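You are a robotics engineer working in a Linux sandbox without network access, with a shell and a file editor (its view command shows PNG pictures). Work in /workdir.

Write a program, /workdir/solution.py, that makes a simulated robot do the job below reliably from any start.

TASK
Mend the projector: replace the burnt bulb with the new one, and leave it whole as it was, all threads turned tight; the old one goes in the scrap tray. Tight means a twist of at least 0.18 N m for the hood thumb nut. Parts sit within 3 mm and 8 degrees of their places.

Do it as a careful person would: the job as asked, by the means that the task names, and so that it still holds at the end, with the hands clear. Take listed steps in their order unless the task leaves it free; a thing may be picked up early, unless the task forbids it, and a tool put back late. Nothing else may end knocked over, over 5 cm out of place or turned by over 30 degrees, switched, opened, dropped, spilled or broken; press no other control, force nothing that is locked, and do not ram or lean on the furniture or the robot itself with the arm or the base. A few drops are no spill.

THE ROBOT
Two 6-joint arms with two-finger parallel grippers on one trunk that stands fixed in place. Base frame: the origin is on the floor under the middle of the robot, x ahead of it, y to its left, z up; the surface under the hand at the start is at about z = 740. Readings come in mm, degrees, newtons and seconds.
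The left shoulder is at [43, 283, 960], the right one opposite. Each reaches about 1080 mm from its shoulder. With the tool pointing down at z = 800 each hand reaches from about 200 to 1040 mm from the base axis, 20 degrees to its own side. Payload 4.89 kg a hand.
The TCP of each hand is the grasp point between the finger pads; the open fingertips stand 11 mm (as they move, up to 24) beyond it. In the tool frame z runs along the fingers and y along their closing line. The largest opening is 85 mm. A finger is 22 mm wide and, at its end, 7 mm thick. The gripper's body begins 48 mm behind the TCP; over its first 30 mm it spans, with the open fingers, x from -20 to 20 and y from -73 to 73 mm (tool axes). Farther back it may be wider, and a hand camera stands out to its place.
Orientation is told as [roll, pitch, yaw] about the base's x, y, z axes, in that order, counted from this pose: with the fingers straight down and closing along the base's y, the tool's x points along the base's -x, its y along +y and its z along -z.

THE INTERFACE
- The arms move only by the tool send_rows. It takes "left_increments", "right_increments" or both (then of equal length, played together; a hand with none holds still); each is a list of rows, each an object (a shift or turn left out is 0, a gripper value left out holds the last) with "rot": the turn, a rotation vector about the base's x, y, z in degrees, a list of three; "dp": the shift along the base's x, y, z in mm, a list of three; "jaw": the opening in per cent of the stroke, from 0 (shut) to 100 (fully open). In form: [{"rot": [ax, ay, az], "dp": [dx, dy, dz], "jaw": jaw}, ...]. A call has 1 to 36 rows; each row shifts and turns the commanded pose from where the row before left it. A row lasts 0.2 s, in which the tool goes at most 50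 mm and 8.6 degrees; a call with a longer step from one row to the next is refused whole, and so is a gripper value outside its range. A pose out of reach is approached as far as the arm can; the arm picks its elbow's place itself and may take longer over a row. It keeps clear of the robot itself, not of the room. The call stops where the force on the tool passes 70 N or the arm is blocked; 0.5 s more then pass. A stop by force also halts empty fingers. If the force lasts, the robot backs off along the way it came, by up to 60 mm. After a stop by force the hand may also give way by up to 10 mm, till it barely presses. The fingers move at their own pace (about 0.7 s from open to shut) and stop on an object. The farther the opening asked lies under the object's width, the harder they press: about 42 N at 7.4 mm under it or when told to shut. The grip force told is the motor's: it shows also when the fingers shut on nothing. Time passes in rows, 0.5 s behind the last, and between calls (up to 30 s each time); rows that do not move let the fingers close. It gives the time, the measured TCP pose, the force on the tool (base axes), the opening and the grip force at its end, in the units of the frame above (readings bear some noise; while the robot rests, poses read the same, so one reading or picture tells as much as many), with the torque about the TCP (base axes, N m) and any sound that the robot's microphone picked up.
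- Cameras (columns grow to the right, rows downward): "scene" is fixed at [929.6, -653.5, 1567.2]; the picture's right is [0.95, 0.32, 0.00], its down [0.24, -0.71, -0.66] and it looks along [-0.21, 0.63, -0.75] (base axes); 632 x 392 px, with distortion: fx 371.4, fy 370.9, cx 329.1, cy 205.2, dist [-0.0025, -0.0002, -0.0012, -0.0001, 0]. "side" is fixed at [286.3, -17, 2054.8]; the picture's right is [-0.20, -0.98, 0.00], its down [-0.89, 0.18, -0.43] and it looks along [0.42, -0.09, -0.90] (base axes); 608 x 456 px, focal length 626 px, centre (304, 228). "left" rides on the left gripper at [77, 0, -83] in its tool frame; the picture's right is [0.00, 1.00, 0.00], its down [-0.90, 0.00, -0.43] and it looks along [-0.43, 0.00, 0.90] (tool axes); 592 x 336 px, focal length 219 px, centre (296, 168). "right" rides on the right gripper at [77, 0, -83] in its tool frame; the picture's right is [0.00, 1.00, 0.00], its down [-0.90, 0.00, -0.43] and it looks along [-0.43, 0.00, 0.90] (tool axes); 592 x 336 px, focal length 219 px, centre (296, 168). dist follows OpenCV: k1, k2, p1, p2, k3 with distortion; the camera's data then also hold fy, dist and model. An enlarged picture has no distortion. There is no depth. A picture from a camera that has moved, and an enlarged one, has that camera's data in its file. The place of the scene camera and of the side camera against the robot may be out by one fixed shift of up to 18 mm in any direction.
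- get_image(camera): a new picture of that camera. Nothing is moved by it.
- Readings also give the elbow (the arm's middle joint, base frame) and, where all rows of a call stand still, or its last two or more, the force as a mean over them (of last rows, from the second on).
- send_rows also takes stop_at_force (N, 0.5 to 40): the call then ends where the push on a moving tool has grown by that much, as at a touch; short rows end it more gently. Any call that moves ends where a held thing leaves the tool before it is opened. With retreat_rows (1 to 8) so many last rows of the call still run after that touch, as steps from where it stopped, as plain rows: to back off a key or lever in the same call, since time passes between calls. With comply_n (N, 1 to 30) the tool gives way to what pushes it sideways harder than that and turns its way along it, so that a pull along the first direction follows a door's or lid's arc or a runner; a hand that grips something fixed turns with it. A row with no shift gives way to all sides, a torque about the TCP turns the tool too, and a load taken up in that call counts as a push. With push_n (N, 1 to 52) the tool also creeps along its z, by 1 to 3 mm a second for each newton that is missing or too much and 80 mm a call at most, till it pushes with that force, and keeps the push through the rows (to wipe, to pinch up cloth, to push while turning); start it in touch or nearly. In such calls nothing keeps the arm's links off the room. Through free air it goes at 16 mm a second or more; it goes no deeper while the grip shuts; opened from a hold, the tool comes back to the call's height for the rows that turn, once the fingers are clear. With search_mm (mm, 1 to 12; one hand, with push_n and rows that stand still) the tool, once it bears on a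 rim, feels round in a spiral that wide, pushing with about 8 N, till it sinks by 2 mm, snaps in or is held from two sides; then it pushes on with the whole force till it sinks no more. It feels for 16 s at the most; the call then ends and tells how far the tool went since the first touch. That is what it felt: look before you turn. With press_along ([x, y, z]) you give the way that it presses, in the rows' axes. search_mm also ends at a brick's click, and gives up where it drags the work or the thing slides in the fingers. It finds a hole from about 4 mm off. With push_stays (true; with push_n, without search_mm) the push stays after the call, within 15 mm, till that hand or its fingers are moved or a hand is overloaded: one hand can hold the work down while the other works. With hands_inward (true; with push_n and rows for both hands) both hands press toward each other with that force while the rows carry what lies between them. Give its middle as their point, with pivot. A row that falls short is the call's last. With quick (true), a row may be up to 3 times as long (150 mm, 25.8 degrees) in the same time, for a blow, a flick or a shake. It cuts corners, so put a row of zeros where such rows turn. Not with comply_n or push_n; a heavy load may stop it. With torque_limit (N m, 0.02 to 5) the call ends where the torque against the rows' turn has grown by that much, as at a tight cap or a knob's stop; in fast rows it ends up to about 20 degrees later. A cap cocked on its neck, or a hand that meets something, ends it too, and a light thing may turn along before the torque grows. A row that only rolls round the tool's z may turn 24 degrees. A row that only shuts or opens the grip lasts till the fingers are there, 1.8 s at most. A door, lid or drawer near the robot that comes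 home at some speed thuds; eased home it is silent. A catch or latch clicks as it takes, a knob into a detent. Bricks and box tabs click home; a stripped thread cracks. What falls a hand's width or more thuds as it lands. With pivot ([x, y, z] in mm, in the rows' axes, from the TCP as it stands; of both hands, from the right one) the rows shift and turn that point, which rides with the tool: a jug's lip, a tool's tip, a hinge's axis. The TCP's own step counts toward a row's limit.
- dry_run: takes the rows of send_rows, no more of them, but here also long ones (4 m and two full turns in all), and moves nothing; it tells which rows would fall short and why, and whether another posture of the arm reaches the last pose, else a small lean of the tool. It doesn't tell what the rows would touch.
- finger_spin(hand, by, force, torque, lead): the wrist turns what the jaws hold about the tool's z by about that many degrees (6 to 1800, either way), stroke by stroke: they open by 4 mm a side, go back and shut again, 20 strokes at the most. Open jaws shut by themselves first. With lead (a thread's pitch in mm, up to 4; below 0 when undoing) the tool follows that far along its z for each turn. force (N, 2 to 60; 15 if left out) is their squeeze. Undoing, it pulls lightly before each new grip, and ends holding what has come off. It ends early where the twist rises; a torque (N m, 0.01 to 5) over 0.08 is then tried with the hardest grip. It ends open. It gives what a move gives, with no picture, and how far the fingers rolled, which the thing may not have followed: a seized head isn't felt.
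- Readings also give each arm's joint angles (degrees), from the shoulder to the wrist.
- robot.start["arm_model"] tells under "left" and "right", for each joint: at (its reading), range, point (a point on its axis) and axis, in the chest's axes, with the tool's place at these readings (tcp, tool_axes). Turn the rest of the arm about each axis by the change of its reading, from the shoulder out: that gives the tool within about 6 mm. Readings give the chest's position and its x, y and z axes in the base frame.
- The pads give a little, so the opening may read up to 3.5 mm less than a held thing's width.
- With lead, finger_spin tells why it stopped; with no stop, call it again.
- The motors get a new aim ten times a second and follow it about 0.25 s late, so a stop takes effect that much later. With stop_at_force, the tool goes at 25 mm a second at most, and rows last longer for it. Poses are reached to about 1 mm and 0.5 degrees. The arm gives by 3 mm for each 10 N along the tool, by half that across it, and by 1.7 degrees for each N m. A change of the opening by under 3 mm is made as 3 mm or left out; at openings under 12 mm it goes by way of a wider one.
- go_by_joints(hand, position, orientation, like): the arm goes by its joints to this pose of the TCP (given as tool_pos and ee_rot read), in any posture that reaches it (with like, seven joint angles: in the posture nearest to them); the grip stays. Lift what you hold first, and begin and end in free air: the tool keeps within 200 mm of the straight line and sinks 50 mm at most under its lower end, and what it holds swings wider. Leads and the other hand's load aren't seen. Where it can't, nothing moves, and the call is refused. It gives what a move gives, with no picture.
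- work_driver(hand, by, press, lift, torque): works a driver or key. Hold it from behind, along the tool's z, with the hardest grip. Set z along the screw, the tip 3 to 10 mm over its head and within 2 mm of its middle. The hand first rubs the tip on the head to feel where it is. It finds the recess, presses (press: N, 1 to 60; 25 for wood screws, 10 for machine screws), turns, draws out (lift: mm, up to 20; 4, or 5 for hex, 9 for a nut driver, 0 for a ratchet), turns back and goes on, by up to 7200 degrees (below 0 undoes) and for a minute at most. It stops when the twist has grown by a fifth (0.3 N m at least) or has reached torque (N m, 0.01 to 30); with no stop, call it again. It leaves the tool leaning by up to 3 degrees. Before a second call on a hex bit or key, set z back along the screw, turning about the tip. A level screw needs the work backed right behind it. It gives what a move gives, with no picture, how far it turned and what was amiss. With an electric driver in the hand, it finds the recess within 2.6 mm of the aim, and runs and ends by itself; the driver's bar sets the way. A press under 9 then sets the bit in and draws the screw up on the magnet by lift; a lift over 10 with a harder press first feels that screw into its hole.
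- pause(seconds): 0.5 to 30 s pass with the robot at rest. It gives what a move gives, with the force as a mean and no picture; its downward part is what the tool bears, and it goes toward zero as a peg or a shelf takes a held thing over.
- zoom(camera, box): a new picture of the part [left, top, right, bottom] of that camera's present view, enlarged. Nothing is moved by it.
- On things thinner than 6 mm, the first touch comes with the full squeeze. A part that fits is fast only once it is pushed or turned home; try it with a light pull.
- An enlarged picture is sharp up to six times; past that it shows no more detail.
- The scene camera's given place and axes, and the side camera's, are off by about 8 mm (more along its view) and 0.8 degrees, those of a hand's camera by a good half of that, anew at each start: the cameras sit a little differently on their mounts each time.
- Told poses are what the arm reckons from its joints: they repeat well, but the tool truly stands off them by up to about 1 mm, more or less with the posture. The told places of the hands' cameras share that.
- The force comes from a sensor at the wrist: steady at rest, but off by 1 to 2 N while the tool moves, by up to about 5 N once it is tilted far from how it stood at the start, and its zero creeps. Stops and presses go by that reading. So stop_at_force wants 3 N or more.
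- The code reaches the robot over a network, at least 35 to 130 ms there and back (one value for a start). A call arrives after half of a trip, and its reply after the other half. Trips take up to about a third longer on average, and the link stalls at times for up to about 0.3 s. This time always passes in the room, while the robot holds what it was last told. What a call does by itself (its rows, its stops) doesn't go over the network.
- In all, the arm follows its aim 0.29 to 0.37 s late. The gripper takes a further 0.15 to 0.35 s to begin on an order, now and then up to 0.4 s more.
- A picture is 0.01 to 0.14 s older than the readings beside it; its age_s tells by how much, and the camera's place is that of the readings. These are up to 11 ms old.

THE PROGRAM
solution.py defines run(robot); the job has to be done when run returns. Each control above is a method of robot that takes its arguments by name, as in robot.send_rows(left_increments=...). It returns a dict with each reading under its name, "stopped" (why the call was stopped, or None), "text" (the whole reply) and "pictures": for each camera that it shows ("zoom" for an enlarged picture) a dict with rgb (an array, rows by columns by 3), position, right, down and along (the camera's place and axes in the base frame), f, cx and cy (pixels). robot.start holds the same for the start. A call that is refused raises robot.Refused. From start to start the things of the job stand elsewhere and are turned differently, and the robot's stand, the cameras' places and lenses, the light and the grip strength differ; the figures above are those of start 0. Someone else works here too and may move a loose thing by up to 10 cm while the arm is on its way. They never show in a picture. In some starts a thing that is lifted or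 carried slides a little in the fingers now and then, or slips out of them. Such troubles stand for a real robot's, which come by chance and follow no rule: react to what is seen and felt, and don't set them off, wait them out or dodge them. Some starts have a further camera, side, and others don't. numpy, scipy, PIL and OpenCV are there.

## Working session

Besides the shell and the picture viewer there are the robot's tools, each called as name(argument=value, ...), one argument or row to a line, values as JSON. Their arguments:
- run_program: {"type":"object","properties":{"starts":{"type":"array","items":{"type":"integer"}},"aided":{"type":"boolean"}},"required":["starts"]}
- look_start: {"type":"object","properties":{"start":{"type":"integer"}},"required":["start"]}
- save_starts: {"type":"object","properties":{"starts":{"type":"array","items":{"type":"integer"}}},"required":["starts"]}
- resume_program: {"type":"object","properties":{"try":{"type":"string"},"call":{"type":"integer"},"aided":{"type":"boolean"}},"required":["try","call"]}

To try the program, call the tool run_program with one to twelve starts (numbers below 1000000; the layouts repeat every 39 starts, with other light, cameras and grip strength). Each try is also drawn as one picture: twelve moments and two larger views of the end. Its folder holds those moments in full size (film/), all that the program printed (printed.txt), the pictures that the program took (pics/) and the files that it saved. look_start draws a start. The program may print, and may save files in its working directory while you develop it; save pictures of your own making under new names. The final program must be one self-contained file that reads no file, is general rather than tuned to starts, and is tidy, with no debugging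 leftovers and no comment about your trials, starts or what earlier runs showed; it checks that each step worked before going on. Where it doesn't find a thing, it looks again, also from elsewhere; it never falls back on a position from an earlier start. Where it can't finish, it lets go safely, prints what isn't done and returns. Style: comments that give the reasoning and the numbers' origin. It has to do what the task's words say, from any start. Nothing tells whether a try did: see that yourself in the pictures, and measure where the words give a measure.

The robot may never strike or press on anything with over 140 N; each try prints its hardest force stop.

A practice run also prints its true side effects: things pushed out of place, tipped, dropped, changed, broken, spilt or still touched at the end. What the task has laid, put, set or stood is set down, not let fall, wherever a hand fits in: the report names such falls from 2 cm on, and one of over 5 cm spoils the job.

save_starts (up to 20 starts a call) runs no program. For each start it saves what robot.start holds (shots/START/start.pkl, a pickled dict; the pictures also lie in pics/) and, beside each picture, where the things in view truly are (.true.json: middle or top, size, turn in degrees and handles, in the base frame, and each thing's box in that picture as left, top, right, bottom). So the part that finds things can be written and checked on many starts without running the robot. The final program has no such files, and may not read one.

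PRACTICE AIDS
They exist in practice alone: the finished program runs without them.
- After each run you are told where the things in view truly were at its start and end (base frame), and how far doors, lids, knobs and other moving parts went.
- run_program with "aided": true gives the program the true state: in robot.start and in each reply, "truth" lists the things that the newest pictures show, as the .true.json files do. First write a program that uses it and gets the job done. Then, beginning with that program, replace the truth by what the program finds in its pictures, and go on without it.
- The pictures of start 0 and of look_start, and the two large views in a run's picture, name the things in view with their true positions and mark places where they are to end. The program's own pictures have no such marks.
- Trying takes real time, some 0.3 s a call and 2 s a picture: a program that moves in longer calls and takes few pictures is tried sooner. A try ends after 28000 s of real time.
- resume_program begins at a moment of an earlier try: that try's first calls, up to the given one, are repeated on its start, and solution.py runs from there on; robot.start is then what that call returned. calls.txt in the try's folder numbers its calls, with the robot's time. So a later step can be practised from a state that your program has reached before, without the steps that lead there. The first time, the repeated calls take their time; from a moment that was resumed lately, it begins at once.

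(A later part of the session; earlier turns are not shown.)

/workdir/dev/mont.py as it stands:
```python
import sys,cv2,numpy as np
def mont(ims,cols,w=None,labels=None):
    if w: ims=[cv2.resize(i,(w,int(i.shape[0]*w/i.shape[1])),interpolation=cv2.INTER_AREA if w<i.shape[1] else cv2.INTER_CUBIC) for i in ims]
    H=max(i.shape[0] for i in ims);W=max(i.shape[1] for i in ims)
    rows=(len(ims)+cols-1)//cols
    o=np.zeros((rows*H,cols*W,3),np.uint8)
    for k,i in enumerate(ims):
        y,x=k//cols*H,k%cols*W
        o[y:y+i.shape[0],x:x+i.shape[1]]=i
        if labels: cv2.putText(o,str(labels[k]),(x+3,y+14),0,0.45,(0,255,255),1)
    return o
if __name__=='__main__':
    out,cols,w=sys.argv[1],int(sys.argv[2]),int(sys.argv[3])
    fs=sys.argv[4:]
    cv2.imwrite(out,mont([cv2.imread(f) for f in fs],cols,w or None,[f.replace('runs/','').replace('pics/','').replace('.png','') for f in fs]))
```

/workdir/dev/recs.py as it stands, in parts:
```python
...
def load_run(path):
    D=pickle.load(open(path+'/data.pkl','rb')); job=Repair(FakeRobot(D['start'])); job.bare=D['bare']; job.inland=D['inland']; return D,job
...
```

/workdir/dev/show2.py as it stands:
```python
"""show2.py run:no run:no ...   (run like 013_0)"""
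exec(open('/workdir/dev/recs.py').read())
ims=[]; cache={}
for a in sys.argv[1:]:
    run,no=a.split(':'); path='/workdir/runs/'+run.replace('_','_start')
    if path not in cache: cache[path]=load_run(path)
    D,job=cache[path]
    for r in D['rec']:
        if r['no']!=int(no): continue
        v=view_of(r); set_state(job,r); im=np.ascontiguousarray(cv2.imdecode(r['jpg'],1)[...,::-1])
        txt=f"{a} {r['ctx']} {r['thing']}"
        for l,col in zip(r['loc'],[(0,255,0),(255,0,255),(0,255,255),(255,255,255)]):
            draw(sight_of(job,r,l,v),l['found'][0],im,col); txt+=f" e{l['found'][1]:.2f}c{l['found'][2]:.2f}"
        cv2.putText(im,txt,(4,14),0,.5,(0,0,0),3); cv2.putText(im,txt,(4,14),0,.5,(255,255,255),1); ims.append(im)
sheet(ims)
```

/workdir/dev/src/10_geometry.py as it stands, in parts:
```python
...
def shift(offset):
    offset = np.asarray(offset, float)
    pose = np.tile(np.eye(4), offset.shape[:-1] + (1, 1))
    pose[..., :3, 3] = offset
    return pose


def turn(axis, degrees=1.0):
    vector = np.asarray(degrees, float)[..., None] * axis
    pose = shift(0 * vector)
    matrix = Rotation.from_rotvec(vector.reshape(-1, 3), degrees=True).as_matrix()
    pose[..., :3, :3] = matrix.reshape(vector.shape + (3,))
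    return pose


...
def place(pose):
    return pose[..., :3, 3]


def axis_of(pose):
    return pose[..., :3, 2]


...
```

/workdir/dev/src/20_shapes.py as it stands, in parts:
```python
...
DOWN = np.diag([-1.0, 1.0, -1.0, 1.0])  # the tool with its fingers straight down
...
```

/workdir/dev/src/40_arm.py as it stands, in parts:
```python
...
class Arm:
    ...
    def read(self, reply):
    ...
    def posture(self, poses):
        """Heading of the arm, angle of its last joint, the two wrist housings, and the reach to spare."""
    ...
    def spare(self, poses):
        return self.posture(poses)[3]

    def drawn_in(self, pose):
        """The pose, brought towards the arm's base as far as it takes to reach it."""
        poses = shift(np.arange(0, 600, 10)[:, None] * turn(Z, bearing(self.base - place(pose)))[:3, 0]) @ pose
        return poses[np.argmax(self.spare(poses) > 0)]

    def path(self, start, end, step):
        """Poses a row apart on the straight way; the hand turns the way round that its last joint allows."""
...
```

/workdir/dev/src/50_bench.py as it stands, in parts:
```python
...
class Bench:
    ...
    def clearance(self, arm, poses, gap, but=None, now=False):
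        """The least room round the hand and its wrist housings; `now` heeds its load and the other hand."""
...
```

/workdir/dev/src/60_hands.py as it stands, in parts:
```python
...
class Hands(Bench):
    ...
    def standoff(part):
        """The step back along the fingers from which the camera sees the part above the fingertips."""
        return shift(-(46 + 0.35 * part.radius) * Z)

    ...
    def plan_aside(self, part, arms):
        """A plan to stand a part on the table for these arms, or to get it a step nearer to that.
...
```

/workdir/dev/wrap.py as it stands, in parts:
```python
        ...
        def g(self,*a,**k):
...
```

```bash
cd /workdir && dev/lg 016_start45 1040 1330 | head -90
```

```text
## 1042 A thumb nut is turned to 0.32 N m.
 1046 locate 539 [6. 6. 0. 0. 0. 0.] -> [-0.1 -0.2 0. 0. 0. 0.] e0.94 c0.74
 1046 < inspect thumb nut True [756.1 197.6 866.8] tilt0 b0 err [0.1 -0.4 -0.2] truetilt 0
 1046 > mount thumb nut
 1046 <plan thumb nut left grip0 -> [804.2 305.8 866.8] tilt0 b0
 1046 > gauge
 1046 > vantage left [780.2 251.8 886.8] 70 []
 1052 locate 543 [15. 15. 0. 0. 0. 3.8] -> [0. 0.1 0. 0. 0. -0.1] e0.92 c1.00
 1052 < inspect projector True [780.2 251.8 739.8] tilt0 b-0 err [0.2 -0.2 -0.2] truetilt 0 cpu1.1
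 1052 locate 544 [5. 5. 0. 0. 0. 0.] -> [0. 0.1 0. 0. 0. 0.] e0.98 c0.79
 1052 locate 545 [5. 5. 0. 0. 0. 0.] -> [-0.3 0.2 0. 0. 0. 0.] e1.00 c0.99
 1052 locate 546 [6. 6. 0. 0. 0. 0.] -> [0. -0.1 0. 0. 0. 0.] e0.98 c0.72
 1052 < inspect thumb nut True [756.1 197.7 866.8] tilt0 b0 err [0.1 -0.3 -0.2] truetilt 0
 1052 <plan thumb nut left grip0 -> [804. 305.9 866.8] tilt0 b0
 1052 > take left thumb nut grip0w26
 1059 locate 550 [15. 15. 0. 0. 0. 0.] -> [0.1 0.2 0. 0. 0. 0.] e0.96 c1.00
 1059 < inspect thumb nut True [800.5 430.4 739.8] tilt0 b16 err [0.5 0.4 -0.2] truetilt 0
 1063 locate 553 [4. 4. 0. 0. 0. 0.] -> [-0.1 -0.1 0. 0. 0. 0.] e1.00 c1.00
 1063 < inspect thumb nut True [800.6 430.4 739.8] tilt0 b16 err [0.6 0.4 -0.2] truetilt 0
 1068 locate 556 [6. 1.4 9. 0. 0. 0.] -> [0.5 0. -0.7 0. 0. 0.] e0.98 c1.00
 1068 < measure_hold thumb nut None [799.8 430.2 760.2] tilt0 b16 err [-0.2 0.2 1.2] truetilt 0
## 1073 Setback: the thumb nut slipped out of the fingers.
 1073 > seek thumb nut
 1078 locate 564 [6. 6. 0. 0. 0. 0.] -> [-0.1 0. 0. 0. 0. 0.] e0.90 c0.96
 1078 < inspect thumb nut True [738.6 413.2 739.8] tilt0 b0 err [-0.4 0.2 -0.2] truetilt 180
 1078 < spot thumb nut None [738.6 413.2 739.8] tilt0 b0 err [-0.4 0.2 -0.2] truetilt 180 cpu5.3
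 1078 > mount thumb nut
 1078 <plan thumb nut left grip0 -> [804. 305.9 866.8] tilt0 b-15
 1078 > gauge
 1078 > vantage left [780. 251.9 886.8] 70 []
 1088 locate 567 [15. 15. 0. 0. 0. 3.8] -> [0.2 -0.3 0. 0. 0. -0.1] e0.91 c1.00
 1088 < inspect projector True [780.2 251.6 739.8] tilt0 b-0 err [0.2 -0.4 -0.2] truetilt 0 cpu1.1
 1088 locate 568 [5. 5. 0. 0. 0. 0.] -> [-0.1 0.1 0. 0. 0. 0.] e0.99 c0.76
 1088 locate 569 [5. 5. 0. 0. 0. 0.] -> [-0.4 0.3 0. 0. 0. 0.] e1.00 c0.98
 1088 locate 570 [6. 6. 0. 0. 0. 0.] -> [0. -0.1 0. 0. 0. 0.] e0.99 c0.79
 1088 < inspect thumb nut True [756.1 197.6 866.8] tilt0 b0 err [0.1 -0.4 -0.2] truetilt 0
 1088 <plan thumb nut left grip0 -> [803.8 305.8 866.8] tilt0 b-15
 1088 > take left thumb nut grip0w26
 1095 locate 574 [15. 15. 0. 0. 0. 0.] -> [3.1 0.5 0. 0. 0. 0.] e0.73 c1.00
 1095 < inspect thumb nut True [735.7 412.1 739.8] tilt0 b-0 err [-3.3 -0.9 -0.2] truetilt 180
 1100 locate 577 [4. 4. 0. 0. 0. 0.] -> [-0.3 -0.1 0. 0. 0. 0.] e0.65 c1.00
 1100 < inspect thumb nut True [735.4 412. 739.8] tilt0 b-0 err [-3.6 -1. -0.2] truetilt 180
 1104 locate 580 [6. 1.4 9. 0. 0. 0.] -> [-5.6 -0.1 7.3 0. 0. 0.] e0.74 c1.00
 1104 < measure_hold thumb nut None [740.9 413.3 752.6] tilt0 b-0 err [1.9 0.3 -7.4] truetilt 180
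 1108 locate 583 [6. 1.4 9. 0. 0. 0.] -> [2. -0.1 -1.2 0. 0. 0.] e0.74 c1.00
 1108 < measure_hold thumb nut None [801.7 305.3 892.1] tilt0 b-15 err [-0.3 0.3 -5.9] truetilt 180
 1115 > insert left [803.8 305.8 866.8] tilt0 b151
 1122 > screw_on left thumb nut
## 1223 A thumb nut is turned to 0.30 N m.
 1226 locate 620 [6. 6. 0. 0. 0. 0.] -> [-1.7 2.1 0. 0. 0. 0.] e0.67 c0.67
 1226 < inspect thumb nut True [802.2 307.9 866.8] tilt0 b0 err [-1.8 1.9 -0.2] truetilt 180
 1226 locate 621 [6. 6. 14. 0. 0. 0.] -> [2.3 -2.4 -12.2 0. 0. 0.] e0.92 c0.85
 1226 < inspect thumb nut True [806.1 303.4 854.6] tilt0 b0 err [2.1 -2.6 -12.4] truetilt 180
## 1226 Setback: the thumb nut does not sit right.
 1226 > mount thumb nut
 1226 < plan thumb nut None [806.1 303.4 854.6] tilt0 b0 err [2.1 -2.6 -12.4] truetilt 180
 1226 > set_aside thumb nut
 1226 < plan thumb nut None [806.1 303.4 854.6] tilt0 b0 err [2.1 -2.6 -12.4] truetilt 180
 1226 < plan thumb nut None [806.1 303.4 854.6] tilt0 b0 err [2.1 -2.6 -12.4] truetilt 180
 1226 < plan thumb nut None [806.1 303.4 854.6] tilt0 b0 err [2.1 -2.6 -12.4] truetilt 180
 1226 < plan thumb nut None [806.1 303.4 854.6] tilt0 b0 err [2.1 -2.6 -12.4] truetilt 180
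 1226 < plan thumb nut None [806.1 303.4 854.6] tilt0 b0 err [2.1 -2.6 -12.4] truetilt 180
 1226 < plan thumb nut None [806.1 303.4 854.6] tilt0 b0 err [2.1 -2.6 -12.4] truetilt 180
 1226 < plan thumb nut None [806.1 303.4 854.6] tilt0 b0 err [2.1 -2.6 -12.4] truetilt 180
 1226 < plan thumb nut None [806.1 303.4 854.6] tilt0 b0 err [2.1 -2.6 -12.4] truetilt 180
 1226 < plan thumb nut None [806.1 303.4 854.6] tilt0 b0 err [2.1 -2.6 -12.4] truetilt 180
 1226 < plan thumb nut None [806.1 303.4 854.6] tilt0 b0 err [2.1 -2.6 -12.4] truetilt 180
 1226 < plan thumb nut None [806.1 303.4 854.6] tilt0 b0 err [2.1 -2.6 -12.4] truetilt 180
 1226 < plan thumb nut None [806.1 303.4 854.6] tilt0 b0 err [2.1 -2.6 -12.4] truetilt 180
 1226 < plan thumb nut None [806.1 303.4 854.6] tilt0 b0 err [2.1 -2.6 -12.4] truetilt 180
 1226 < plan thumb nut None [806.1 303.4 854.6] tilt0 b0 err [2.1 -2.6 -12.4] truetilt 180
 1226 < plan thumb nut None [806.1 303.4 854.6] tilt0 b0 err [2.1 -2.6 -12.4] truetilt 180
 1226 < plan thumb nut None [806.1 303.4 854.6] tilt0 b0 err [2.1 -2.6 -12.4] truetilt 180
 1226 < plan thumb nut None [806.1 303.4 854.6] tilt0 b0 err [2.1 -2.6 -12.4] truetilt 180
 1226 < plan thumb nut None [806.1 303.4 854.6] tilt0 b0 err [2.1 -2.6 -12.4] truetilt 180
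## 1226 Setback: no hand can get at the thumb nut.
 1226 > seek thumb nut
 1234 locate 628 [6. 6. 0. 0. 0. 0.] -> [-1.2 0.1 0. 0. 0. 0.] e0.60 c0.80
 1234 < inspect thumb nut False [799.8 305.8 896.8] tilt180 b180 err [-4.2 -0.2 11.8] truetilt 180
 1234 locate 629 [6. 6. 0. 0. 0. 0.] -> [-1.5 -0.1 0. 0. 0. 0.] e0.73 c0.67
 1234 < inspect thumb nut False [803.7 305.9 865.9] tilt0 b0 err [-0.3 -0.1 -1.1] truetilt 180
 1234 < spot thumb nut None None true [([804.0, 306.0, 876.0], 180), ([756.0, 198.0, 876.0], 0)] cpu8.3
 1247 locate 634 [6. 6. 0. 0. 0. 0.] -> [0.1 -0.5 0. 0. 0. 0.] e0.65 c0.80
 1247 < inspect thumb nut False [804.2 302.4 896.8] tilt180 b180 err [0.2 -3.6 11.8] truetilt 180
 1247 locate 635 [6. 6. 0. 0. 0. 0.] -> [-0.5 0.6 0. 0. 0. 0.] e0.52 c0.97
 1247 locate 635 [6. 6. 8. 12. 12. 0.] -> [-1. 4.3 -11.6 20. 2.9 0.5] e0.87 c0.85
 1247 < inspect thumb nut True [802. 313.4 854.9] tilt20 b-81 err [-1.5 4.4 -12.7] truetilt 180 cpu2.5
 1247 < spot thumb nut None [802. 313.4 854.9] tilt20 b-81 err [-1.5 4.4 -12.7] truetilt 180 cpu9.9
 1247 > mount thumb nut
 1247 < plan thumb nut None [802. 313.4 854.9] tilt20 b-81 err [-1.5 4.4 -12.7] truetilt 180
```

```bash
cd /workdir && dev/lg 016_start48 490 545 a | head -60
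```

```text
 491 . 243 r 9 [881.9 -265.5 883.1] [12.7 26. -41.5] F [0.4 -1.9 1.6] Tz -0.04 g 24.8 
## 491 DROP burnt bulb [876. -253. 863.]
 492 . 244 r 1 [881.9 -265.4 883.1] [12.7 26. -41.5] F [0.3 -1.4 2.] Tz -0.04 g 28.3 thud
 494 . 245 r 3 [881.9 -265.4 883.1] [12.7 26. -41.5] F [0.1 -1.4 2.] Tz -0.04 g 16.3 
## 498 Setback: the burnt bulb slipped out of the fingers.
 498 > seek burnt bulb
 500 . 247 r 6 [870.8 -267.5 1039.5] [12.7 26. -41.5] F [0.7 -1.7 2.5] Tz -0.02 g 16.3 
 503 . 248 r 11 [876.3 -252.6 1039.8] [-0.1 0. 0.2] F [-0.2 -0.2 -0.7] Tz -0.01 g 16.3 
 505 . 249 r 3 [876.3 -252.6 1039.9] [-0.1 0. 0.2] F [-0.3 -0.2 -0.5] Tz -0.01 g 85.2 
 505 locate 254 [8. 8. 0. 0. 0. 0.] -> [3.8 -12.6 0. 0. 0. 0.] e0.13 c0.83
 505 locate 254 [8. 8. 8. 12. 12. 0.] -> [3.1 -3. 12.2 -37. -20.6 -0.5] e0.34 c0.93
 505 < inspect burnt bulb False [929.5 -544.5 739.8] tilt0 b0 err [77.5 -263.5 16.8] truetilt 90 cpu4.4
 505 locate 255 [8. 8. 0. 0. 0. 0.] -> [-0.3 1. 0. 0. 0. 0.] e0.28 c0.71
 505 locate 255 [8. 8. 8. 12. 12. 0.] -> [-2.1 5.9 5. -37.3 -23.7 -2.7] e0.35 c0.83
 505 < inspect burnt bulb False [1096. -559. 739.8] tilt0 b0 err [244. -278. 16.8] truetilt 90 cpu3.4
 505 < spot burnt bulb None None true [([852.0, -281.0, 757.0], 90)] cpu15.1
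 525 . 256 r 15 [876.3 -252.5 1039.8] [0. 0. 100.1] F [-0.1 -0.2 -0.8] Tz -0.01 g 85.2 
 525 locate 259 [8. 8. 0. 0. 0. 0.] -> [-5. 2.4 0. 0. 0. 0.] e0.29 c0.74
 525 locate 259 [8. 8. 8. 12. 12. 0.] -> [3.9 -1.1 10.6 6.6 14. -0.1] e0.34 c0.83
 525 < inspect burnt bulb False [453.5 -178.5 739.8] tilt0 b0 err [-398.5 102.5 16.8] truetilt 90 cpu3.6
 525 locate 260 [8. 8. 0. 0. 0. 0.] -> [-0.1 0. 0. 0. 0. 0.] e0.31 c0.74
 525 locate 260 [8. 8. 8. 12. 12. 0.] -> [9.1 -3.3 -3.7 9.5 25. 0.] e0.36 c0.86
 525 < inspect burnt bulb False [441.5 -173.5 739.8] tilt0 b0 err [-410.5 107.5 16.8] truetilt 90 cpu2.8
 525 < spot burnt bulb None None true [([852.0, -281.0, 757.0], 90)] cpu10.4
 542 . 261 r 27 [876. -252.6 1039.6] [0.1 0. -99.7] F [-0.3 -0.4 -0.5] Tz -0.01 g 85.2 
 542 locate 266 [8. 8. 0. 0. 0. 13.6] -> [0.3 -0.3 0. 0. 0. 0.1] e0.85 c0.66
 542 < inspect burnt bulb True [832.3 -253.7 756.3] tilt90 b-55 err [0. -0.4 -0.7] truetilt 90
 542 < spot burnt bulb None [832.3 -253.7 756.3] tilt90 b-55 err [0. -0.4 -0.7] truetilt 90 cpu8.1
 542 > scrap burnt bulb
 542 > mount new bulb
 542 < plan new bulb None [940.1 -108.6 752.3] tilt90 b155 err [-0.7 -0.1 0.3] truetilt 90
 542 > set_aside new bulb
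 542 < plan new bulb None [940.1 -108.6 752.3] tilt90 b155 err [-0.7 -0.1 0.3] truetilt 90
 542 < plan new bulb None [940.1 -108.6 752.3] tilt90 b155 err [-0.7 -0.1 0.3] truetilt 90
 542 < plan new bulb None [940.1 -108.6 752.3] tilt90 b155 err [-0.7 -0.1 0.3] truetilt 90
 542 < plan new bulb None [940.1 -108.6 752.3] tilt90 b155 err [-0.7 -0.1 0.3] truetilt 90
 542 < plan new bulb None [940.1 -108.6 752.3] tilt90 b155 err [-0.7 -0.1 0.3] truetilt 90
 542 < plan new bulb None [940.1 -108.6 752.3] tilt90 b155 err [-0.7 -0.1 0.3] truetilt 90
 542 <plan new bulb right grip90 -> [733.9 -22.7 752.3] tilt90 b175
 542 > take right new bulb grip90w25
## 542 Setback: the right hand has no free way.
 542 > mount new bulb
 542 < plan new bulb None [940.1 -108.6 752.3] tilt90 b155 err [-0.7 -0.1 0.3] truetilt 90
 542 > set_aside new bulb
 542 < plan new bulb None [940.1 -108.6 752.3] tilt90 b155 err [-0.7 -0.1 0.3] truetilt 90
 542 < plan new bulb None [940.1 -108.6 752.3] tilt90 b155 err [-0.7 -0.1 0.3] truetilt 90
 542 < plan new bulb None [940.1 -108.6 752.3] tilt90 b155 err [-0.7 -0.1 0.3] truetilt 90
 542 < plan new bulb None [940.1 -108.6 752.3] tilt90 b155 err [-0.7 -0.1 0.3] truetilt 90
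 542 < plan new bulb None [940.1 -108.6 752.3] tilt90 b155 err [-0.7 -0.1 0.3] truetilt 90
 542 < plan new bulb None [940.1 -108.6 752.3] tilt90 b155 err [-0.7 -0.1 0.3] truetilt 90
 542 <plan new bulb right grip90 -> [733.9 -22.7 752.3] tilt90 b175
 542 > take right new bulb grip90w25
## 542 Setback: the right hand has no free way.
 542 > mount new bulb
 542 < plan new bulb None [940.1 -108.6 752.3] tilt90 b155 err [-0.7 -0.1 0.3] truetilt 90
 542 > set_aside new bulb
 542 < plan new bulb None [940.1 -108.6 752.3] tilt90 b155 err [-0.7 -0.1 0.3] truetilt 90
 542 < plan new bulb None [940.1 -108.6 752.3] tilt90 b155 err [-0.7 -0.1 0.3] truetilt 90
 542 < plan new bulb None [940.1 -108.6 752.3] tilt90 b155 err [-0.7 -0.1 0.3] truetilt 90
 542 < plan new bulb None [940.1 -108.6 752.3] tilt90 b155 err [-0.7 -0.1 0.3] truetilt 90
```

```bash
cd /workdir && cat dev/lib.py; cat dev/sim.py; cat > tmp/d1.py <<'EOF'
exec(open('/workdir/dev/recs.py').read())
D,job=load_run('runs/016_start48')
for t,p in zip(job.things,D['poses']): t.pose=p
job.table=739.8
for a in job.arms:
    a.aim=a.pose=dict(D['aims'])[a.name]; print(a.name,place(a.aim))
arm=job.arms[1]; arm.aim=shift((876,-252.6,1039.6))@turn(Z,-99.7)@DOWN; arm.gap=85
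print('posture',arm.posture(arm.aim))
EOF
OMP_NUM_THREADS=1 python3 tmp/d1.py; tail -5 runs/016_start48/log.txt
```

```text
import glob,pickle,sys,time
sys.path.insert(0,'/workdir/dev')
from mont import mont
for _f in sorted(glob.glob('/workdir/dev/src/[0-8]*.py')): exec(compile(open(_f).read(),_f,'exec'))
np.set_printoptions(precision=2,suppress=True,linewidth=170)
def hand_of(d):
    T=np.eye(4);T[:3,:3]=d['R'];T[:3,3]=d['p'];return T
def told_of(d):
    c=d['c'];T=np.eye(4);T[:3,:3]=Rotation.from_matrix(np.c_[c['right'],c['down'],c['along']]).as_matrix();T[:3,3]=c['position']
    return inv(hand_of(d))@T
def draw(s,pose,im=None,col=(0,255,0),spots=True,k=1):
    v=s.view
    if im is None: im=cv2.resize(np.ascontiguousarray((v.rgb[...,::-1]-2).clip(0,255).astype('u1')),None,fx=k,fy=k,interpolation=cv2.INTER_CUBIC)
    P,T,f=s.outline(pose); f=f&s.showing(P)[2]
    for u in v.project(P[f])[0]: cv2.circle(im,tuple(int(a) for a in np.round(((u+.5)*k-.5)*8)),7,col,-1,cv2.LINE_AA,3)
    if spots and len(s.shape.spots):
        S=s.shape.spots[:,:3]; r,c,sh=s.showing(put(pose,S)); sh&=~s.shape.hides(S,put(inv(pose),s.eye))
        val=v.colours[s.shape.spots[:,3].astype(int),r,c]
        for a,b,w in zip(r[sh],c[sh],val[sh]): cv2.drawMarker(im,(int(b*k),int(a*k)),(255,255,0) if w>.5 else (0,0,255),0,4)
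    return im
def dpose(a,b):
    d=inv(a)@b; return np.r_[place(d),rotation_between(np.eye(4),d)]
"""kinematic simulator: planning / routing only.  usage: sim.py first last [pslip pmove] [v]"""
exec(open('/workdir/dev/lib.py').read())
import io,contextlib,traceback
START=pickle.load(open('/workdir/runs/012_start5/data.pkl','rb'))['start']
class FakeRobot:
    class Refused(Exception): pass
    start=START
W=dict(rng=None,pslip=0,pmove=0,job=None,v=False)
def P(T): return 'None' if T is None else f"{place(T).round()} tilt{angle_between(axis_of(T),Z):.0f} b{bearing(axis_of(T)) if abs(T[2,2])<.99 else bearing(T[:3,0]):.0f}"
def drop(job,th,at,spread,keep=False):
    rng=W['rng']
    for k in range(500):
        a=rng.uniform(0,360); p=np.r_[at[:2],740]+turn(Z,a)[:3,0]*rng.uniform(0.3*keep,1)*(spread+k*(not keep))
        if keep: pose=shift((*(p-at)[:2],0))@about(at,turn(Z,rng.uniform(-25,25)))@th.pose
        else:
            rest=th.rests[0] if th is job.hood or 'bulb' in th.name else th.rests[rng.integers(2)]
            pose=shift(p)@turn(Z,rng.uniform(0,360))@rest
        pts=put(pose,th.shape.skin(6))
        if all(s.distance(put(inv(q),pts)).min()>(20 if keep else 0.5) for s,q in job.others(th)) and job.inland[norm(job.cells-p,axis=1).argmin()]>30: return pose
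    return th.pose
def follow(self,poses=(),gap=None,still=2,**stops):
    job=W['job']
    if gap is not None: self.gap=gap
    poses=np.array(poses)
    if len(poses):
        if self.spare(poses).min()<-4: print('REACH',round(self.spare(poses).min()),[f.name for f in traceback.extract_stack()[-5:-1]])
        dist=norm(place(poses[-1])-place(self.aim))
        if self.load and dist>15 and W['rng'].random()<W['pslip']*dist/300:
            self.aim=self.pose=poses[W['rng'].integers(len(poses))]; th,self.load=self.load,None; th.pose=self.pose@inv(self.hold)
            th.true=job.seat_of(th) if job.seated(th,th.lift-10) else drop(job,th,th.centre(),20 if th is job.hood else 120)
            th.pose,th.last_seen=None,place(self.pose); raise Setback(f'the {th.name} slipped to {P(th.true)}')
        self.aim=self.pose=poses[-1]
    if self.load: self.load.pose=self.pose@inv(self.hold)
    self.stopped=''; return False
Arm.follow=follow
class Sim(Repair):
    def survey(s):
        rng=W['rng']
        while True:
            x,y=rng.choice([730,780,830,880]),rng.choice([52,102,152,202,252])
            if (x,y)!=(880,52) or rng.random()<.5: break
        s.projector.pose=shift((x,y,740))
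        s.leaflet.pose=shift((x+rng.uniform(235,265),y+rng.uniform(-170,20),740))@turn(Z,rng.uniform(-12,12))@s.leaflet.rests[0]
        while True:
            t=np.array([rng.uniform(680,954),y-rng.uniform(325,480),740]); s.tray.pose=shift(t)@turn(Z,rng.uniform(0,180)); pts=put(s.tray.pose,s.tray.skin)
            if t[1]>-385 and abs(t[0]-x)<130 and all(h.distance(put(inv(q),pts)).min()>20 for h,q in s.others(s.tray)): break
        c=s.cells; s.inland=np.minimum(425-abs(c[:,0]-x+10),695-abs(c[:,1]-y+12)).clip(min=0); s.bare=s.inland.copy()
        for h,q in s.others(): s.bare=np.minimum(s.bare,h.distance(put(inv(q),c+10*Z)))
        for p in s.parts: p.pose=None if p is s.new_bulb else s.seat_of(p)
        while True:
            p=np.array([rng.uniform(max(534,x-200),910),rng.uniform(max(-256,y-380),min(148,y)),740]); pose=shift(p)@turn(Z,rng.uniform(0,360))@s.new_bulb.rests[0]
            if all(h.distance(put(inv(q)@pose,s.new_bulb.skin)).min()>25 for h,q in s.others()) and not (p[0]>x and p[1]>y-250): break
        s.new_bulb.pose=pose; s.surveyed=True
        print('layout',x,y,'tray',t[:2].round(),'bulb',p[:2].round(),round(bearing(axis_of(pose))))
        for a,(arm,pose) in zip(s.arms,s.lookouts()): a.aim=a.pose=pose
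        s.gauge()
    def gauge(s):
        tips=put(s.projector.pose,np.c_[STUDS,[STUD_TIP+8]*2]); s.vantage(s.arms[0],tips.mean(0),70,tips)
    def inspect(s,arm,th,reach=15,height=0,sure=0):
        if sys._getframe(1).f_code.co_name in('take','look_at_tray') and reach>10 and not s.seated(th) and not (th is s.tray and s.old_bulb in s.finished) and W['rng'].random()<W['pmove']:
            th.true=drop(s,th,th.centre(),100,True); th.moved=1; print('moved',th.name,P(th.true)); return False
        return True
    def seek(s,*things):
        for t in [t for t in things if t.pose is None]:
            arm=s.arm_for(t.last_seen); s.call_in(arm); s.travel(arm,arm.drawn_in(shift((*t.last_seen[:2],1040))@DOWN)); t.pose=t.true
    def lose(s,t):
        if not getattr(t,'moved',0): t.true=t.pose
        t.moved=0; return super().lose(t)
    def measure_hold(s,arm): pass
    def shut(s,arm,part): arm.gap=arm.grip.width
    def lower(s,arm,target,slow):
        arm.move(shift((7*(arm.load in s.nuts and target[2,3]>800))*Z)@target@arm.hold); return 0
    def unscrew(s,arm,nut):
        s.fresh_grip(arm,nut,1); t=s.stroke(arm,nut,1)
        if t<.5: print('short stroke',round(t,2))
        arm.load,arm.hold=nut,arm.grip.tool
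    def screw_on(s,arm,nut):
        arm.load,nut.pose=None,s.seat_of(nut); t=s.stroke(arm,nut,-1)
        if t<.5: print('short stroke',round(t,2))
        return True
    def pull_out(s,arm): pass
    def press_home(s,arm): return True
    def take(s,arm,part,grip):
        W["n"]+=1
        if W["n"]>(22 if not W["pslip"] else 45): raise RuntimeError("loop "+part.name)
        if W['v']: print('take',arm.name,part.name,P(part.pose),'grip',round(angle_between(axis_of(grip.tool),-Z)),grip.width)
        super().take(arm,part,grip)
    def set_down(s,arm,target,*a):
        if W['v']: print('  set_down',P(target))
        super().set_down(arm,target,*a)
def one(seed):
    W['rng']=np.random.default_rng(seed); W['n']=0; job=W['job']=Sim(FakeRobot()); out=io.StringIO(); t0=time.process_time()
    with contextlib.redirect_stdout(out):
        try: job.work(); job.withdraw()
        except RuntimeError as e: print(e)
        except Exception: traceback.print_exc(file=out)
    return seed,len(job.finished)==6,W['n'],time.process_time()-t0,out.getvalue()
if __name__=='__main__':
    import multiprocessing as mp
    a=sys.argv[1:]; W['v']='v' in a; a=[x for x in a if x!='v']
    if len(a)>2: W['pslip'],W['pmove']=float(a[2]),float(a[3])
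    R=mp.Pool(2).map(one,range(int(a[0]),int(a[1])),1)
    for seed,ok,n,t,out in R:
        lines=out.strip().split('\n'); odd=[l for l in lines[1:] if not any(k in l for k in('slipped','moved','not where'))]
        if W['v']: print(seed,ok,n,out)
        elif not ok or odd: print(seed,'ok' if ok else 'FAIL',n,lines[0][7:],'|',' | '.join(dict.fromkeys(odd if ok else lines[1:]))[-170:].replace('Setback: ',''))
    print('ok',sum(r[1] for r in R),'of',len(R),'takes',np.bincount([r[2] for r in R])[10:],'cpu',np.mean([r[3] for r in R]).round(1))
left [ 389.72  559.83 1069.69]
right [ 389.95 -559.83 1069.71]
posture (np.float64(2.335789601244885), np.float64(-102.0357896012449), array([[ 776.08, -256.68, 1281.6 ],
       [ 781.26, -383.57, 1281.6 ]]), array(22.39))
  542  > park right
  556   . 267 r 3  [ 876.5 -252.5 1069.4] [  0.1   0.  -99.7] F [ 0.  -0.2 -0.7] Tz -0.01 g 85.2  
  560   . 268 r 15  [ 390.1 -559.3 1069.6] [ 0.  -0.1 -0.2] F [ 0.3 -0.3 -0.7] Tz -0.01 g 85.2  
  560  > park left
## 560 Not done, not in its final place: new bulb, chimney, hood, thumb nut, thumb nut.
```

```bash
cd /workdir && python3 dev/show2.py 016_45:564 016_45:574 016_45:577 016_45:580 016_45:620 016_45:550
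```

```text
(no output)
```

View /workdir/tmp/show.png

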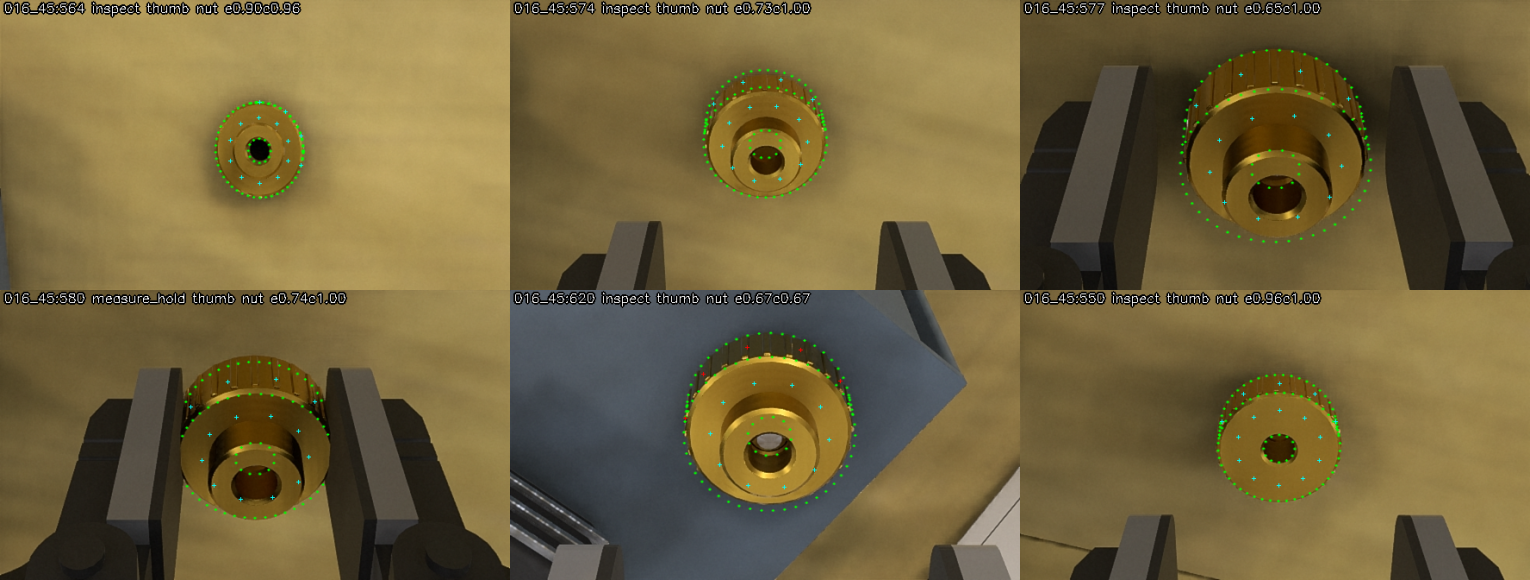

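```bash
cd /workdir && cat >> tmp/d1.py <<'EOF'
ch=job.plan_aside(job.new_bulb,{job.arms[0]}); a,g,t=ch
goal=job.new_bulb.pose@g.tool@job.standoff(job.new_bulb)
print(place(goal),axis_of(goal),arm.posture(goal))
ends=np.array([arm.aim,goal]); tight=job.clearance(arm,ends,arm.gap,now=True); print(tight)
for rise in (0,50):
    level = place(ends)[:, 2].max() + rise
    corners = [arm.aim, *[arm.drawn_in(shift((level - end[2, 3]) * Z) @ end) for end in ends], goal]
    print([place(c) for c in corners])
    poses = np.concatenate([arm.path(a, b, 12) for a, b in zip(corners, corners[1:])])
    print(arm.spare(poses).round(), arm.posture(poses)[1].round(), job.clearance(arm,poses,85,now=True).round())
EOF
OMP_NUM_THREADS=1 python3 tmp/d1.py
```

```text
left [ 389.72  559.83 1069.69]
right [ 389.95 -559.83 1069.71]
posture (np.float64(2.335789601244885), np.float64(-102.0357896012449), array([[ 776.08, -256.68, 1281.6 ],
       [ 781.26, -383.57, 1281.6 ]]), array(22.39))
[909.33 -94.14 824.38] [-0.  0. -1.] (np.float64(12.517931861946257), np.float64(-37.6971312970275), array([[ 811.71, -115.82, 1066.38],
       [ 839.24, -239.8 , 1066.38]]), array(6.09))
[256.92  16.83]
[array([ 876. , -252.6, 1039.6]), array([ 876. , -252.6, 1039.6]), array([ 853.31, -115.63, 1039.6 ]), array([909.33, -94.14, 824.38])]
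[22. 22. 21. 20. 20. 18. 17. 16. 14. 13. 11.  9.  7.  8. 10. 11. 12. 13. 13. 14. 14. 14. 14. 14. 14. 13. 12. 11. 10.  9.  8.  6.] [-102.  -97.  -91.  -86.  -80.  -75.  -70.  -64.  -59.  -53.  -48.  -43.  -37.  -37.  -37.  -37.  -37.  -37.  -37.  -37.  -37.  -37.  -37.  -37.  -37.  -38.  -38.  -38.
  -38.  -38.  -38.  -38.] [257. 257. 251. 240. 230. 221. 213. 206. 200. 195. 191. 188. 186. 175. 164. 152. 141. 130. 118. 107.  95.  84.  73.  61.  50.  39.  28.  18.  11.  11.  14.  17.]
[array([ 876. , -252.6, 1039.6]), array([ 876. , -252.6, 1089.6]), array([ 834.64, -122.8 , 1089.6 ]), array([909.33, -94.14, 824.38])]
[18. 14. 10.  5.  1.  2.  3.  3.  4.  4.  5.  5.  5.  5.  5.  4.  4.  6.  8.  9. 11. 12. 13. 14. 15. 16. 16. 17. 17. 17. 17. 16. 16. 15. 14. 13. 12. 11. 10.  8.  6.] [-102. -102. -102. -102. -102.  -97.  -91.  -86.  -80.  -75.  -69.  -64.  -59.  -53.  -48.  -42.  -37.  -37.  -37.  -37.  -37.  -37.  -37.  -37.  -37.  -37.  -37.  -37.
  -37.  -37.  -37.  -37.  -37.  -37.  -38.  -38.  -38.  -38.  -38.  -38.  -38.] [267. 277. 286. 293. 301. 295. 289. 282. 273. 266. 259. 254. 249. 244. 241. 239. 237. 226. 215. 204. 192. 181. 170. 159. 148. 137. 126. 115. 104.  92.  81.  70.  59.
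  48.  37.  26.  17.  10.  11.  14.  17.]
```

```bash
cd /workdir && cat dev/ed.py; grep -h -B3 "> mount new bulb" runs/015_start*/log.txt | grep -v '^ *[0-9]* *\. ' | grep -B1 "scrap tray" | grep locate | sed 's/  */ /g' | cut -c1-120; grep -h "plan burnt bulb [lr]" runs/015_start*/log.txt | sed 's/  */ /g' | cut -c1-100 | head -40; cat dev/gtest.py
```

```text
import glob
def sub(old,new,count=1):
    hits=[f for f in glob.glob('/workdir/dev/src/*.py')+['/workdir/dev/wrap.py'] if old in open(f).read()]
    assert len(hits)==1,(hits,old)
    s=open(hits[0]).read(); assert s.count(old)==count,(s.count(old),old)
    open(hits[0],'w').write(s.replace(old,new))
def swap(start,end,new):
    """replace from `start` up to (not including) `end`"""
    hits=[f for f in glob.glob('/workdir/dev/src/*.py') if start in open(f).read()]
    assert len(hits)==1,(hits,start)
    s=open(hits[0]).read(); i=s.index(start); j=s.index(end,i+1) if end else len(s)
    open(hits[0],'w').write(s[:i]+new+s[j:])
 369 <plan burnt bulb left grip0 -> [ 630. -110. 739.8] tilt0 b-43 cpu0.1
 408 <plan burnt bulb right grip60 -> [ 982.1 -319.7 756.3] tilt90 b172 cpu0.3
 438 <plan burnt bulb right grip60 -> [ 986.6 -321.3 756.3] tilt90 b172 cpu0.0
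 374 <plan burnt bulb left grip0 -> [450. 30. 739.7] tilt0 b-45 cpu0.1
 412 <plan burnt bulb right grip60 -> [ 926.4 -255.7 756.2] tilt90 b179 cpu0.3
 445 <plan burnt bulb right grip60 -> [ 928. -256.1 756.2] tilt90 b179 cpu0.0
 364 <plan burnt bulb left grip0 -> [510. 50. 738.9] tilt0 b-39 cpu0.1
 399 <plan burnt bulb right grip45 -> [ 750.5 -340.7 755.4] tilt90 b-53 cpu0.3
 428 <plan burnt bulb right grip45 -> [ 490. -230. 738.9] tilt0 b-102 cpu0.0
 443 <plan burnt bulb right grip60 -> [ 809.7 -374.4 755.4] tilt90 b172 cpu0.3
 467 <plan burnt bulb right grip60 -> [ 803.7 -374.7 755.4] tilt90 b174 cpu0.0
 379 <plan burnt bulb left grip0 -> [450. 100. 740.] tilt0 b-39 cpu0.1
 418 <plan burnt bulb left grip60 -> [ 824.7 -211.2 756.5] tilt90 b141 cpu0.3
 440 <plan burnt bulb left grip60 -> [ 824.8 -212.5 756.5] tilt90 b141 cpu0.0
 388 <plan burnt bulb left grip0 -> [510. 100. 740.3] tilt0 b-35 cpu0.1
 426 <plan burnt bulb left grip60 -> [ 712.4 -241.7 756.8] tilt90 b146 cpu0.3
 449 <plan burnt bulb left grip60 -> [ 704.9 -248. 756.8] tilt90 b146 cpu0.0
 374 <plan burnt bulb left grip0 -> [450. 20. 739.3] tilt0 b-46 cpu0.1
 411 <plan burnt bulb right grip60 -> [ 872.6 -233.9 755.8] tilt90 b-172 cpu0.3
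 442 <plan burnt bulb right grip60 -> [ 877. -234.8 755.8] tilt90 b-172 cpu0.0
 378 <plan burnt bulb left grip0 -> [550. 180. 739.5] tilt0 b-26 cpu0.1
 416 <plan burnt bulb right grip60 -> [ 954.2 -224. 756. ] tilt90 b-179 cpu0.2
 449 <plan burnt bulb right grip60 -> [ 956.6 -220.4 756. ] tilt90 b-179 cpu0.0
 462 <plan burnt bulb left grip0 -> [600. 100. 740.1] tilt0 b-31 cpu0.1
 500 <plan burnt bulb right grip60 -> [ 900.3 -329.3 756.6] tilt90 b-178 cpu0.3
 532 <plan burnt bulb right grip60 -> [ 903.2 -330.6 756.6] tilt90 b-179 cpu0.0
 366 <plan burnt bulb left grip0 -> [560. 90. 739.8] tilt0 b-33 cpu0.1
 403 <plan burnt bulb left grip60 -> [ 866.1 -248.6 756.3] tilt90 b152 cpu0.3
 424 <plan burnt bulb left grip60 -> [ 868. -245.4 756.3] tilt90 b152 cpu0.0
 385 <plan burnt bulb left grip0 -> [500. 220. 739.6] tilt0 b-24 cpu0.1
 424 <plan burnt bulb left grip60 -> [ 874. -183.4 756.1] tilt90 b153 cpu0.3
 447 <plan burnt bulb left grip60 -> [ 877. -180.3 756.1] tilt90 b154 cpu0.0
 380 <plan burnt bulb left grip0 -> [480. 60. 740.1] tilt0 b-41 cpu0.1
 419 <plan burnt bulb left grip60 -> [ 749.9 -250.8 756.6] tilt90 b144 cpu0.3
 441 <plan burnt bulb left grip60 -> [ 757.2 -252.9 756.6] tilt90 b144 cpu0.0
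 390 <plan burnt bulb left grip0 -> [510. 190. 739.7] tilt0 b-27 cpu0.1
 430 <plan burnt bulb right grip60 -> [ 929.2 -170.7 756.2] tilt90 b-166 cpu0.3
 462 <plan burnt bulb right grip60 -> [ 931.5 -172.6 756.2] tilt90 b-166 cpu0.0
"""guesses on recorded seek views"""
exec(open('/workdir/dev/recs.py').read())
import multiprocessing as mp
def one(p):
    D,j=load_run(p); out=[]
    for r in D['rec']:
        if r['ctx']!='seek' or r['no']<int(sys.argv[2]) or len(out)>=int(sys.argv[3]): continue
        set_state(j,r); v=view_of(r)
        for t in j.things:
            if t.pose is not None: continue
            c=[x for x in r['truth'] if x['name']==NAMES.get(t.name,t.name) and 'centre' in x and all(o.pose is None or norm(o.centre()-x['centre'])>8 for o in j.things if o.name==t.name)]
            if not c or t not in j.parts or j.projector.pose is None: continue
            t.last_seen=place(r['hand']); t0=time.process_time(); g=sorted(j.guesses(v,t),key=lambda x:-x[0])[:5]
            out.append(f"{p.split('/')[-1].replace('start','')}:{r['no']} {t.name} t{c[0]['tilt']} "+' '.join(f"{s:.2f}/{norm(place(q@t.middle)-c[0]['centre']):.0f}/t{tilt_of(q):.0f}" for s,q in g)+f' {time.process_time()-t0:.0f}s')
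    return out
print('\n'.join(sum(mp.Pool(2).map(one,sorted(glob.glob('/workdir/runs/'+sys.argv[1])),1),[])))
```

```bash
cd /workdir && for d in runs/015_start*; do grep -v '^ *[0-9]* *\. ' $d/log.txt | grep -B1 "inspect scrap tray" | grep locate | sed 's/  */ /g' | awk '{printf "%s %s %s | ", $1, $(NF-1), $NF}'; echo; done
```

```text
48 e0.92 c0.99 | 438 e0.90 c1.00 | 454 e0.76 c1.00 | 950 e0.88 c1.00 | 
49 e0.93 c1.00 | 445 e0.89 c1.00 | 460 e0.81 c1.00 | 1024 e0.88 c1.00 | 
49 e0.95 c0.99 | 428 e0.88 c0.99 | 467 e0.80 c0.98 | 482 e0.74 c1.00 | 1118 e0.82 c0.96 | 
49 e0.84 c0.97 | 440 e0.90 c0.95 | 456 e0.89 c1.00 | 939 e0.97 c0.91 | 
57 e0.83 c0.86 | 449 e0.95 c1.00 | 465 e0.91 c1.00 | 1025 e0.88 c0.83 | 
48 e0.97 c1.00 | 442 e0.98 c1.00 | 457 e0.85 c1.00 | 1021 e0.98 c0.97 | 
50 e0.89 c1.00 | 449 e0.87 c0.99 | 464 e0.66 c1.00 | 956 e0.91 c0.98 | 
50 e0.95 c1.00 | 532 e0.98 c1.00 | 547 e0.88 c1.00 | 1090 e0.92 c1.00 | 
53 e0.93 c1.00 | 424 e0.78 c0.99 | 438 e0.85 c0.95 | 
50 e0.93 c1.00 | 447 e0.97 c0.99 | 462 e0.67 c0.99 | 966 e0.95 c0.90 | 
54 e0.82 c0.95 | 441 e0.90 c0.90 | 456 e0.87 c0.96 | 943 e0.93 c0.96 | 
52 e0.98 c1.00 | 462 e0.80 c1.00 | 478 e0.86 c1.00 | 1024 e0.84 c1.00 | 
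```

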